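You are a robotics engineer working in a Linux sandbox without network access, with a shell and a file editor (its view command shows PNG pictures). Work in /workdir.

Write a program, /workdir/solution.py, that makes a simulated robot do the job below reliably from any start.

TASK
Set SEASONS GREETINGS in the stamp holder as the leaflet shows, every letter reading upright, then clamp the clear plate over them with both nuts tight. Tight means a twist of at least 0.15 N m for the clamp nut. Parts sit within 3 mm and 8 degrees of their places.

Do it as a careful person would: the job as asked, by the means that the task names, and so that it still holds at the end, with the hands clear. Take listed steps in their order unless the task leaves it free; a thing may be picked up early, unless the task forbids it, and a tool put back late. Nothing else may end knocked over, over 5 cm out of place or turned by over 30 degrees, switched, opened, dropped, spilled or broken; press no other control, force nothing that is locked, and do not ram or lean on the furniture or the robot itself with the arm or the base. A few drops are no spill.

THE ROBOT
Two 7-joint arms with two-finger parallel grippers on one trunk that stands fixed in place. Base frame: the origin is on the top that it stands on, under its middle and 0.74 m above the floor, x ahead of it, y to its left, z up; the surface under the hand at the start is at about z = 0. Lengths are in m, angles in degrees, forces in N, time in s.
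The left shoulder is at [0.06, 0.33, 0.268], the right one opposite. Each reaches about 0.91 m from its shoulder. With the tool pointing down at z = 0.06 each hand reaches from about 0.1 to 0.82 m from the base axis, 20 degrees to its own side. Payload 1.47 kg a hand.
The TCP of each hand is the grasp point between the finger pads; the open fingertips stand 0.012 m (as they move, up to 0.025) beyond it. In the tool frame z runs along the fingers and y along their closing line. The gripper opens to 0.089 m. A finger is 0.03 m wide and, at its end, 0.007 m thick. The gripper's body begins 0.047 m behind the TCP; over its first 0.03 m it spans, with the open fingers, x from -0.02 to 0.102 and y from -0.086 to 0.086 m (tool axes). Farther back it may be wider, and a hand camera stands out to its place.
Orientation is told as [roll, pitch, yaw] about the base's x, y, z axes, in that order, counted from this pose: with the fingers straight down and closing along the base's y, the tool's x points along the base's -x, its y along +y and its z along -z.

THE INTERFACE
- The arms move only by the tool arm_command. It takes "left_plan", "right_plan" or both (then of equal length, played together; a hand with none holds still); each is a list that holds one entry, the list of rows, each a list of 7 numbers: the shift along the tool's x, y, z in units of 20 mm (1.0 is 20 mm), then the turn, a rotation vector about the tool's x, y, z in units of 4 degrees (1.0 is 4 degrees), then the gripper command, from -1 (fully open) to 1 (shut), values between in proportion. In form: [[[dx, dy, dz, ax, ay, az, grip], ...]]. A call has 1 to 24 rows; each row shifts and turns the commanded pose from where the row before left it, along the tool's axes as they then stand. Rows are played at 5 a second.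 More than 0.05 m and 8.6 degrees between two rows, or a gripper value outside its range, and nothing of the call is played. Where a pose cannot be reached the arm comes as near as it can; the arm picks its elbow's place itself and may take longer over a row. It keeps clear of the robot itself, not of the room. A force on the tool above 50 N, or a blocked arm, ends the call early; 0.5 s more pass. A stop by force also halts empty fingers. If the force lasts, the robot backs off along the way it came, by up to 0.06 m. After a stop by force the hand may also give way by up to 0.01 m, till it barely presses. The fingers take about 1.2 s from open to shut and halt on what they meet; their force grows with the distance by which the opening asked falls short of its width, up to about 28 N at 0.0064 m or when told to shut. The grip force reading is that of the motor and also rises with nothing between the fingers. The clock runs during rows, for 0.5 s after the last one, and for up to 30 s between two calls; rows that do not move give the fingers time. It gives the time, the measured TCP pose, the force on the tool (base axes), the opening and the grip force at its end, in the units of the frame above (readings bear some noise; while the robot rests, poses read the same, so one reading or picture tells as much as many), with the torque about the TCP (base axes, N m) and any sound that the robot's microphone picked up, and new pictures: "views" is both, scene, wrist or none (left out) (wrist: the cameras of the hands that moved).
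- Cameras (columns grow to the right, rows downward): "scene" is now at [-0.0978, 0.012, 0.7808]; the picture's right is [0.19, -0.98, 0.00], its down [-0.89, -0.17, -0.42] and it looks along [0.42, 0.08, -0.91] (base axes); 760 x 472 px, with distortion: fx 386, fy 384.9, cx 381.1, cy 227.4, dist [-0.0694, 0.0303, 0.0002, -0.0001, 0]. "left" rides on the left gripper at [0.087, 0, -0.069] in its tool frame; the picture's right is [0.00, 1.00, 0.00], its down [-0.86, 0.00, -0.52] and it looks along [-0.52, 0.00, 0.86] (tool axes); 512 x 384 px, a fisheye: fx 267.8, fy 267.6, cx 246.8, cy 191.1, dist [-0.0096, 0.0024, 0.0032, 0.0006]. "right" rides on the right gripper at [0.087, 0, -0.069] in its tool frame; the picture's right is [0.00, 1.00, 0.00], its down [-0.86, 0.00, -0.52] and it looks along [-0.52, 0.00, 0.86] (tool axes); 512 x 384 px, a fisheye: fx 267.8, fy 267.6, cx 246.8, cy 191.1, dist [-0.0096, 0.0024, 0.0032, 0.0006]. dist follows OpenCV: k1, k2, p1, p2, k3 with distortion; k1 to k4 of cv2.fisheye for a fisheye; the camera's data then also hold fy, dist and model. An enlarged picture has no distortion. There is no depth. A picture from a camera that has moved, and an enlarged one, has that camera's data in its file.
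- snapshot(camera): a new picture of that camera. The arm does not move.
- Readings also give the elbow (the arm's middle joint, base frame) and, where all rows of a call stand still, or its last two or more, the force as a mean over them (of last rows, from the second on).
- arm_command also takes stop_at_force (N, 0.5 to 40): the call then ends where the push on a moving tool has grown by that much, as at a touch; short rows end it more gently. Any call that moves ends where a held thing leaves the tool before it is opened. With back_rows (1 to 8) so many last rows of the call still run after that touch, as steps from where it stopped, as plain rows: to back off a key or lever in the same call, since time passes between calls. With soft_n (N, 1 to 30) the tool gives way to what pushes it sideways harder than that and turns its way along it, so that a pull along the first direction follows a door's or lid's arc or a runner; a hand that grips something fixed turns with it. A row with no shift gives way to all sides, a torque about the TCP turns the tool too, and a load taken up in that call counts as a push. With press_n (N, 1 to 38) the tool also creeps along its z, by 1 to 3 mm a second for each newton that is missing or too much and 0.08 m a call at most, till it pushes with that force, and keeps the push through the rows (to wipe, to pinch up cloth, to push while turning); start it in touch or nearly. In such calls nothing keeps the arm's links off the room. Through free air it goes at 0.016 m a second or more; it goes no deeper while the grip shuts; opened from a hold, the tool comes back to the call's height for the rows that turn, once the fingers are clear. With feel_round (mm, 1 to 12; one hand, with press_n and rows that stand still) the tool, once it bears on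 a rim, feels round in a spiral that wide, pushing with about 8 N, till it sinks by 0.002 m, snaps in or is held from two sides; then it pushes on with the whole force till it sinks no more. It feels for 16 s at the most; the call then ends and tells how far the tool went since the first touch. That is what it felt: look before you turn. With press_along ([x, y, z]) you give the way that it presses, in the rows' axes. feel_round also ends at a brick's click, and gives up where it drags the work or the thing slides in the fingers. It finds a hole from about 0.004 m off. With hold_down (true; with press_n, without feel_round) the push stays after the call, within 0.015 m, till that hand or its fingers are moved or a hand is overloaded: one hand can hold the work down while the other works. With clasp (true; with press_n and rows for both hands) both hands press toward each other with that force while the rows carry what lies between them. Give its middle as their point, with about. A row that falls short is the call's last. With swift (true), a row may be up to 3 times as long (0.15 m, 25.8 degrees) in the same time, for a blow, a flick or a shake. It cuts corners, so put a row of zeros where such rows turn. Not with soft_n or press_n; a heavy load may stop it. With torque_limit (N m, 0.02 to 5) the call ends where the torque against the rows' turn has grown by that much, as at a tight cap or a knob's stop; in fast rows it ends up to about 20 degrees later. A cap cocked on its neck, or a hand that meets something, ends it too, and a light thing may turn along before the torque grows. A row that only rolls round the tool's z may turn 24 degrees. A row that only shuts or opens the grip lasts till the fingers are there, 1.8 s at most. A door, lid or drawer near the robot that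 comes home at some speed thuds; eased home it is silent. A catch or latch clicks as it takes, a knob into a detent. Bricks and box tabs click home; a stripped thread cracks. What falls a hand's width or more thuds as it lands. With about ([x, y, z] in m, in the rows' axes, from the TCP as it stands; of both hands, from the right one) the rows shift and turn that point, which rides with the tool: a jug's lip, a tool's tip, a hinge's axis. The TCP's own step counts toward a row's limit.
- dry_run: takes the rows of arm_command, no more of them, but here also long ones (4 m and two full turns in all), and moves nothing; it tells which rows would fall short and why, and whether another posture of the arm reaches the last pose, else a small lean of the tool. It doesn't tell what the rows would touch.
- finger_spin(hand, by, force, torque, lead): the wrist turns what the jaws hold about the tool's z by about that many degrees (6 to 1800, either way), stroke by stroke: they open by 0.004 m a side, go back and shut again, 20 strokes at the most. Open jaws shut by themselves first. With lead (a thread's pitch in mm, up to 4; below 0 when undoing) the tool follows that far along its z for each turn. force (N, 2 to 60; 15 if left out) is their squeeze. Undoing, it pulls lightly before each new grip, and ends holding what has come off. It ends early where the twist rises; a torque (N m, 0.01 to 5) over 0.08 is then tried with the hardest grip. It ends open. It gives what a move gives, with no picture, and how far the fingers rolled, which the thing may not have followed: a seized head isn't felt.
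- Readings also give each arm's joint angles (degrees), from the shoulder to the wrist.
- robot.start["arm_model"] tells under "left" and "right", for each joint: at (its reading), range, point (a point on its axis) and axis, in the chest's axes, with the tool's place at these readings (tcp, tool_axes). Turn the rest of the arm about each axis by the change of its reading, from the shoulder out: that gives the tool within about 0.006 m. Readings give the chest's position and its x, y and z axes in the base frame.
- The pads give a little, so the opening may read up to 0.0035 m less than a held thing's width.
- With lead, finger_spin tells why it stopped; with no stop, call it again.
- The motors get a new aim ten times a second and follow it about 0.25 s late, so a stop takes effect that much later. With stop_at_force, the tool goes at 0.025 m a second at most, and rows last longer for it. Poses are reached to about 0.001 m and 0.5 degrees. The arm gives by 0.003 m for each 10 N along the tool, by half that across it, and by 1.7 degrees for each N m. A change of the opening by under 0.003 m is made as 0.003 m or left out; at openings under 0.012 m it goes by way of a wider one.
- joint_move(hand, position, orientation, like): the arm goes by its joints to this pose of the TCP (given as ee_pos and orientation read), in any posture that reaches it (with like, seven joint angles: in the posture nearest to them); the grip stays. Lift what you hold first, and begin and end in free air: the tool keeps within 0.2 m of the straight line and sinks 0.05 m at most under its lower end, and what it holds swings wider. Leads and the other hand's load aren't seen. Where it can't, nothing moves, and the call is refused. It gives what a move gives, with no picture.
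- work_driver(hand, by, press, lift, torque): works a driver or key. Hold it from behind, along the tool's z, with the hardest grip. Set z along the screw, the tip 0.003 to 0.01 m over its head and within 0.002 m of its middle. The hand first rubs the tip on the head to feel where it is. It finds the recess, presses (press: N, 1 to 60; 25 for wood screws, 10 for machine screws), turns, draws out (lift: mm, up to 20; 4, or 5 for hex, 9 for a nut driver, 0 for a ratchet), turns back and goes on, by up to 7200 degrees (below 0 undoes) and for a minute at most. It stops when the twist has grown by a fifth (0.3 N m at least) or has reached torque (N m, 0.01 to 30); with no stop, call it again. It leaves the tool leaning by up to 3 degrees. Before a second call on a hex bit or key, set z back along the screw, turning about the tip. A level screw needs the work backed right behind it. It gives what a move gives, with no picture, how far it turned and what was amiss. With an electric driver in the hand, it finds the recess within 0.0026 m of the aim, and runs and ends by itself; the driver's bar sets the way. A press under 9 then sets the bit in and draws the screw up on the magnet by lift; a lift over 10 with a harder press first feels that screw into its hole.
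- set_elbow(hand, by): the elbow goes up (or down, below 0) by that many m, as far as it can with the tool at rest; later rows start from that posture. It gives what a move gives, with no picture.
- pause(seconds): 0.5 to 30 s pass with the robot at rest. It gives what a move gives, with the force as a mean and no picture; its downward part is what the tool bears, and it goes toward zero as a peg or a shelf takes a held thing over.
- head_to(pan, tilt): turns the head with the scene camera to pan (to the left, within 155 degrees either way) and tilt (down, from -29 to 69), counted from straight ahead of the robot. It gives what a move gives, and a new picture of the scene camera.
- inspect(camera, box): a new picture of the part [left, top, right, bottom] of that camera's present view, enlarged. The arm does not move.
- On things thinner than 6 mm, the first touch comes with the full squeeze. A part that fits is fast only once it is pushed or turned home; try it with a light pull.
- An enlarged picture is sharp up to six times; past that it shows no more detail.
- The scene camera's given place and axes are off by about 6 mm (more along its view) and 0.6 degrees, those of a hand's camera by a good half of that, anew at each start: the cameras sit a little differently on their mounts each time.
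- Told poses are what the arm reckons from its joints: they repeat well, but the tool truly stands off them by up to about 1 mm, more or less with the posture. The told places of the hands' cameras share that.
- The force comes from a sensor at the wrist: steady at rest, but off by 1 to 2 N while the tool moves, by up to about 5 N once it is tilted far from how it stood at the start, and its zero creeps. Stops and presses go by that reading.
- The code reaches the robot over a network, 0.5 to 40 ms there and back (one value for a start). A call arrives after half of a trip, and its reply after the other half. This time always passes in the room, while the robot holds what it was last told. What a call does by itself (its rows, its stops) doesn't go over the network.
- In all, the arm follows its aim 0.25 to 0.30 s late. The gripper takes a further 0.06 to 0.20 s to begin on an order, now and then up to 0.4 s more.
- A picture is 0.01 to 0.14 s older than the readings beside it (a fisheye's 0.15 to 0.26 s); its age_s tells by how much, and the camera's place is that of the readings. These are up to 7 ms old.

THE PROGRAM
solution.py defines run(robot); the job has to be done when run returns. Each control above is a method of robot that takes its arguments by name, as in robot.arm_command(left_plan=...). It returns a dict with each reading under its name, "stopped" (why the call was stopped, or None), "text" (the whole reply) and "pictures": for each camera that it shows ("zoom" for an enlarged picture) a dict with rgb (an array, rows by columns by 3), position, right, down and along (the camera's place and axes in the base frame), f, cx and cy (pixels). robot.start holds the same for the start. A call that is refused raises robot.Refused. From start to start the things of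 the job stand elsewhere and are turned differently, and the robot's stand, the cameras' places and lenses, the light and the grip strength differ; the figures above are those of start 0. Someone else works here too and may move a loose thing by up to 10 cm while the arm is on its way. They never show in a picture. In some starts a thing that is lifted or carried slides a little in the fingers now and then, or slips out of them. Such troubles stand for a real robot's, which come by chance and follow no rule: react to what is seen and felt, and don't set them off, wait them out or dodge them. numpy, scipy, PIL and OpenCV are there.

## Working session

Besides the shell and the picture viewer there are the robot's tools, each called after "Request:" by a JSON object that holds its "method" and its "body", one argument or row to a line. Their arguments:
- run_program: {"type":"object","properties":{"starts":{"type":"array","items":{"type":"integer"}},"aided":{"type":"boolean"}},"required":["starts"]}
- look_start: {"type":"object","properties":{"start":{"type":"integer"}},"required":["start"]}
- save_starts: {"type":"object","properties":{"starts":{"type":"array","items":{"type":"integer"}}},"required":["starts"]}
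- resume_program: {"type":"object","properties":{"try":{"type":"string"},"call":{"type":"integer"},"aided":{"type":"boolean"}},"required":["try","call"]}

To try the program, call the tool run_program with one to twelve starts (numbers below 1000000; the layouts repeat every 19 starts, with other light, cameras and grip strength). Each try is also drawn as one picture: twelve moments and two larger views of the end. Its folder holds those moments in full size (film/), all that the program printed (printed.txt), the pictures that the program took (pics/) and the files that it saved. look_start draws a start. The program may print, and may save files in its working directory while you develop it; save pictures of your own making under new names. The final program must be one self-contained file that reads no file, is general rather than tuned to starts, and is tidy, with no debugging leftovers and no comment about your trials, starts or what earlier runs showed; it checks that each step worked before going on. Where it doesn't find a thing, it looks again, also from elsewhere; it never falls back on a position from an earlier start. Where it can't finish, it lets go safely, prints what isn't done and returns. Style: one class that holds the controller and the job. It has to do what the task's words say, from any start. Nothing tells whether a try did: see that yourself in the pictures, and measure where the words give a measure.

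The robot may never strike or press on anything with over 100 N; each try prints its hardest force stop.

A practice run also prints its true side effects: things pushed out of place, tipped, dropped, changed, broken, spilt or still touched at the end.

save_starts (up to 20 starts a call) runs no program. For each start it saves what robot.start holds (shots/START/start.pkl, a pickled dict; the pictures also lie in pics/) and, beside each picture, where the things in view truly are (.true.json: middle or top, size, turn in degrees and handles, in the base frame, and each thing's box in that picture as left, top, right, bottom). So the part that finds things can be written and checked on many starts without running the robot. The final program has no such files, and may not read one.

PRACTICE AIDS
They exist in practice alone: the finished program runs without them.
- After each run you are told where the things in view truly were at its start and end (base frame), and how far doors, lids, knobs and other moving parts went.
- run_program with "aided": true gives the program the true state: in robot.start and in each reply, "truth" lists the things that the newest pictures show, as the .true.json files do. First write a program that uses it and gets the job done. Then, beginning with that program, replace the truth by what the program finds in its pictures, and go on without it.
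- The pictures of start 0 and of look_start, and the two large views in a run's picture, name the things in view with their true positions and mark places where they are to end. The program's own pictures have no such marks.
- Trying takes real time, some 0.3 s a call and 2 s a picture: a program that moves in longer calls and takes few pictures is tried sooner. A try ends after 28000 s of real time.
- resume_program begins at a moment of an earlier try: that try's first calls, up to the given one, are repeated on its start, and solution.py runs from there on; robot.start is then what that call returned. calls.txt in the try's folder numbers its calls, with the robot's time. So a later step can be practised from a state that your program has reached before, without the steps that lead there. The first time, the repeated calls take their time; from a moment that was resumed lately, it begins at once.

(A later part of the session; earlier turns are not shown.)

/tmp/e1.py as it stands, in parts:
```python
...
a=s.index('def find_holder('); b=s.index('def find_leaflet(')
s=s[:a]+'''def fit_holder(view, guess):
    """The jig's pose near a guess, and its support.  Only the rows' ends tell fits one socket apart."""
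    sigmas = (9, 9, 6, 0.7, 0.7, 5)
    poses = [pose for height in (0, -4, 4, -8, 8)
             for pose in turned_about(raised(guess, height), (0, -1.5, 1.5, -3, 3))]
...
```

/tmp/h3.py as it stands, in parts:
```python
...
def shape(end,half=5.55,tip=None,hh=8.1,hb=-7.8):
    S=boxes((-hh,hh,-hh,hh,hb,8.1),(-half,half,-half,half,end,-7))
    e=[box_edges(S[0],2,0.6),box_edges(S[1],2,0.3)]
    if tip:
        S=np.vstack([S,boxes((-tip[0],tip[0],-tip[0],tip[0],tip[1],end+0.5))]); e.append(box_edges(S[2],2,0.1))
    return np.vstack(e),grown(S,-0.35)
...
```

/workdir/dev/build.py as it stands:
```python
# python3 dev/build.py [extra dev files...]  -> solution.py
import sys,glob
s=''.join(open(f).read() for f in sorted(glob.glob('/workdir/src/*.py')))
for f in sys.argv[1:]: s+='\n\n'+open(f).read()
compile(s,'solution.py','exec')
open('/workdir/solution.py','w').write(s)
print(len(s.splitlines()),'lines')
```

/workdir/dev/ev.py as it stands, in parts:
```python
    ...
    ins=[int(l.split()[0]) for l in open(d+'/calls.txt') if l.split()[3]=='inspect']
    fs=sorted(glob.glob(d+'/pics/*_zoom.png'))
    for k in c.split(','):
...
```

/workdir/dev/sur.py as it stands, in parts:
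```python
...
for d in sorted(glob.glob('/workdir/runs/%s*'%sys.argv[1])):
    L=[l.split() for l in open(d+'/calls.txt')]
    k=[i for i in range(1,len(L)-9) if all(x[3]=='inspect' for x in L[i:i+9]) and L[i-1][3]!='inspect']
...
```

Request:
{"method": "resume_program", "body": {
  "try": "060_start195",
  "call": 319
}}

```text
start 195: the program ran to its end; ended at 532 s after 0 calls; force stops 0; side effects: none; picture: runs/063_start195/film.png
truly, at the start (base frame, m): peg letter s middle [0.444, 0.179, 0.028], turned 127.0 degrees; peg letter e middle [0.251, 0.155, 0.028], turned -63.0 degrees; peg letter a middle [0.503, -0.243, 0.018], turned -144.0 degrees; peg letter s middle [0.4, 0.143, 0.028], turned -3.0 degrees; peg letter o middle [0.265, -0.256, 0.028], turned 122.0 degrees; peg letter n middle [0.354, -0.242, 0.028], turned 128.0 degrees; peg letter s middle [0.42, 0.019, 0.028], turned 93.0 degrees; peg letter g middle [0.323, 0.37, 0.028], turned 50.0 degrees; peg letter r middle [0.458, 0.276, 0.028], turned -105.0 degrees; peg letter e middle [0.253, 0.051, 0.028], turned -25.0 degrees; peg letter e middle [0.244, 0.359, 0.028], turned -107.0 degrees; peg letter t middle [0.458, 0.374, 0.028], turned 40.0 degrees; peg letter i middle [0.295, -0.117, 0.032], turned -90.0 degrees; peg letter n middle [0.414, 0.358, 0.028], turned -19.0 degrees; peg letter g middle [0.199, -0.248, 0.028], turned 94.0 degrees; peg letter s middle [0.451, -0.008, 0.028], turned 72.0 degrees
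truly, at the end (base frame, m): peg letter s middle [0.362, 0.121, 0.031], turned -91.0 degrees; peg letter e middle [0.362, 0.101, 0.031], turned -90.0 degrees; peg letter a middle [0.361, 0.081, 0.031], turned -90.0 degrees; peg letter s middle [0.4, 0.143, 0.028], turned -3.0 degrees; peg letter o middle [0.362, 0.04, 0.031], turned 90.0 degrees; peg letter n middle [0.362, 0.02, 0.031], turned 90.0 degrees; peg letter s middle [0.362, 0.06, 0.031], turned -90.0 degrees; peg letter g middle [0.301, 0.476, 0.011], turned -15.0 degrees; peg letter r middle [0.32, 0.12, 0.031], turned -90.0 degrees; peg letter e middle [0.32, 0.101, 0.031], turned -90.0 degrees; peg letter e middle [0.32, 0.081, 0.031], turned -89.0 degrees; peg letter t middle [0.32, 0.06, 0.031], turned -90.0 degrees; peg letter i middle [0.32, 0.04, 0.031], turned -90.0 degrees; peg letter n middle [0.32, 0.021, 0.031], turned -90.0 degrees; peg letter g middle [0.319, 0.14, 0.031], turned -90.0 degrees; peg letter s middle [0.362, 0.001, 0.031], turned -90.0 degrees
stopped (left hand): the held thing left the tool; the commanded pose is now the measured one 0.0 [-0.2, 0.8, 0.8] [0.3613, 0.3165, 0.1358]
['clock: 532.1', 'stopped (left hand): the held thing left the tool; the commanded pose is now the measured one']
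```

```bash
cd /workdir && python3 dev/build.py && cmp solution.py runs/060_start190/solution.py && echo same
```

```text
1899 lines
same
```

View /workdir/scratch/a.png

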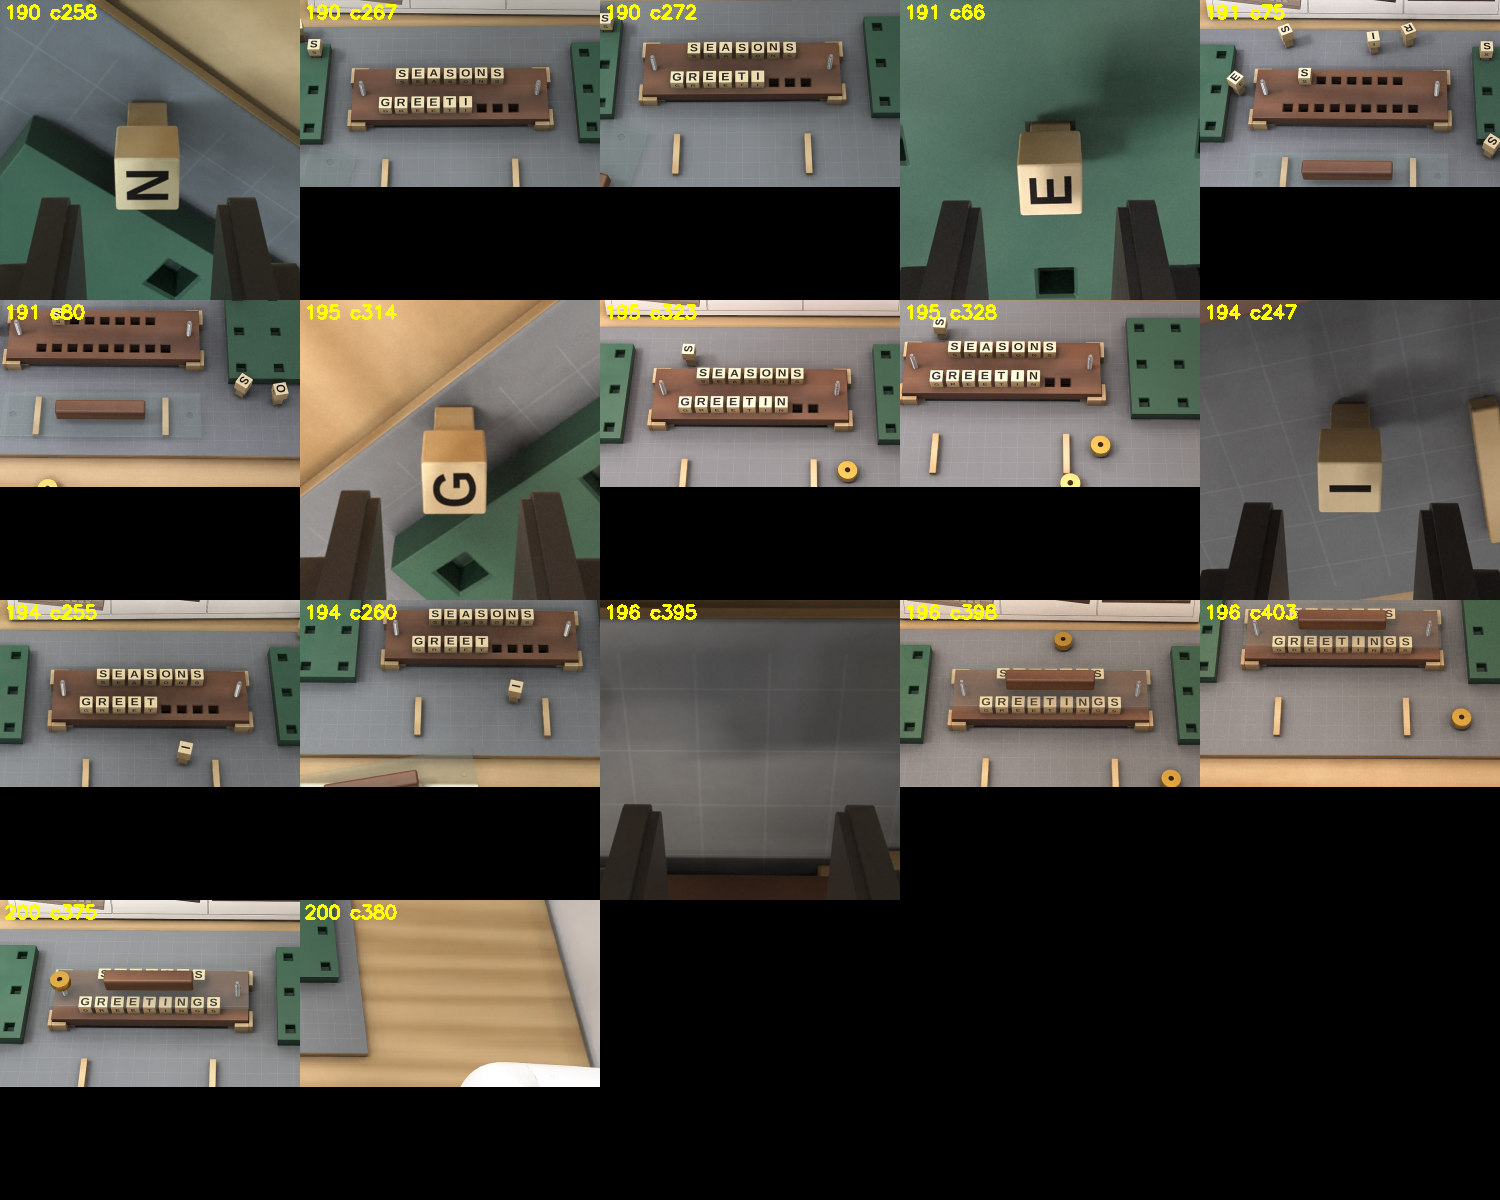

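```bash
cd /workdir && python3 - <<'EOF'
import glob,cv2,numpy as np
def pics(d):
    ins=[int(l.split()[0]) for l in open(d+'/calls.txt') if l.split()[3]=='inspect']
    return ins,sorted(glob.glob(d+'/pics/*_zoom.png'))
T=[]
for s in (191,194,195,199):
    d='runs/060_start%d'%s; ins,fs=pics(d)
    sc=[f for f in fs if cv2.imread(f).shape[1]>700]
    im=cv2.imread(sc[-1]); h,w=im.shape[:2]
    im=im[h//2-130:h//2+130,w//2-370:w//2+370].copy(); cv2.putText(im,str(s),(4,18),0,0.6,(0,255,255),2); T.append(im)
top=np.vstack([np.hstack(T[:2]),np.hstack(T[2:])])
d='runs/060_start200'; ins,fs=pics(d)
L=[(c,f) for c,f in zip(ins,fs) if 375<c<470 and cv2.imread(f).shape[1]<700][:12]
R=[]
for c,f in L:
    im=cv2.imread(f); s=246/max(im.shape[:2]); im=cv2.resize(im,None,fx=s,fy=s,interpolation=cv2.INTER_AREA)
    t=np.zeros((246,246,3),np.uint8); t[:im.shape[0],:im.shape[1]]=im; cv2.putText(t,'200 c%d'%c,(4,18),0,0.6,(0,255,255),2); R.append(t)
while len(R)%6: R.append(R[0]*0)
bot=np.vstack([np.hstack(R[i:i+6]) for i in range(0,len(R),6)])
cv2.imwrite('scratch/a.png',np.vstack([top[:,:1476],bot]))
EOF
```

```text
(no output)
```

View /workdir/scratch/a.png

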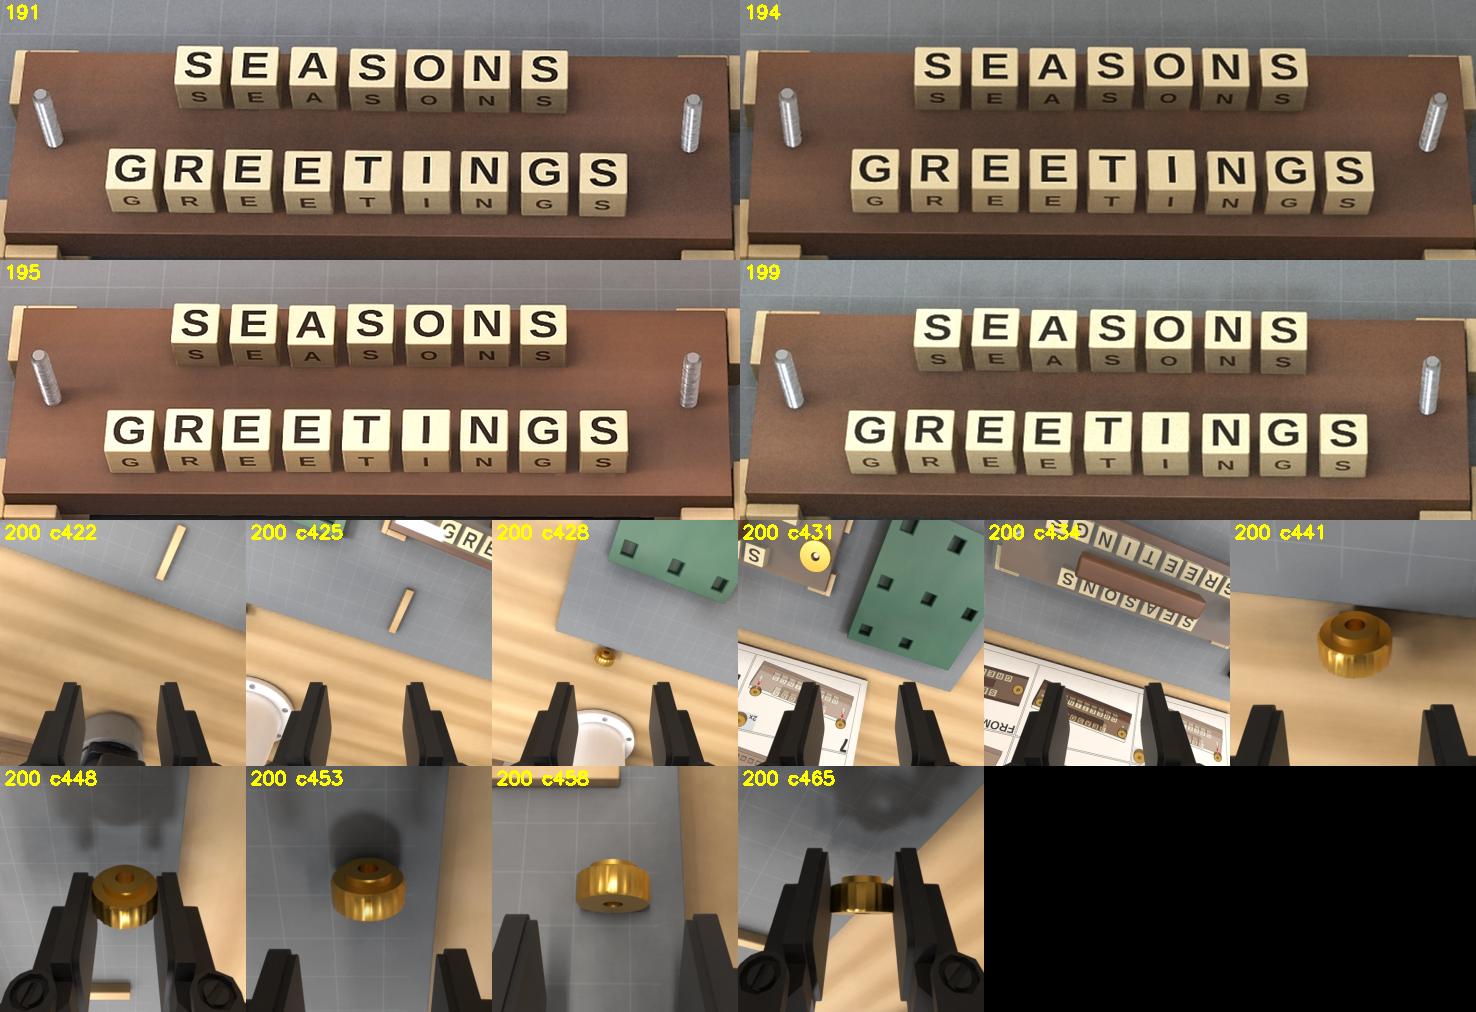

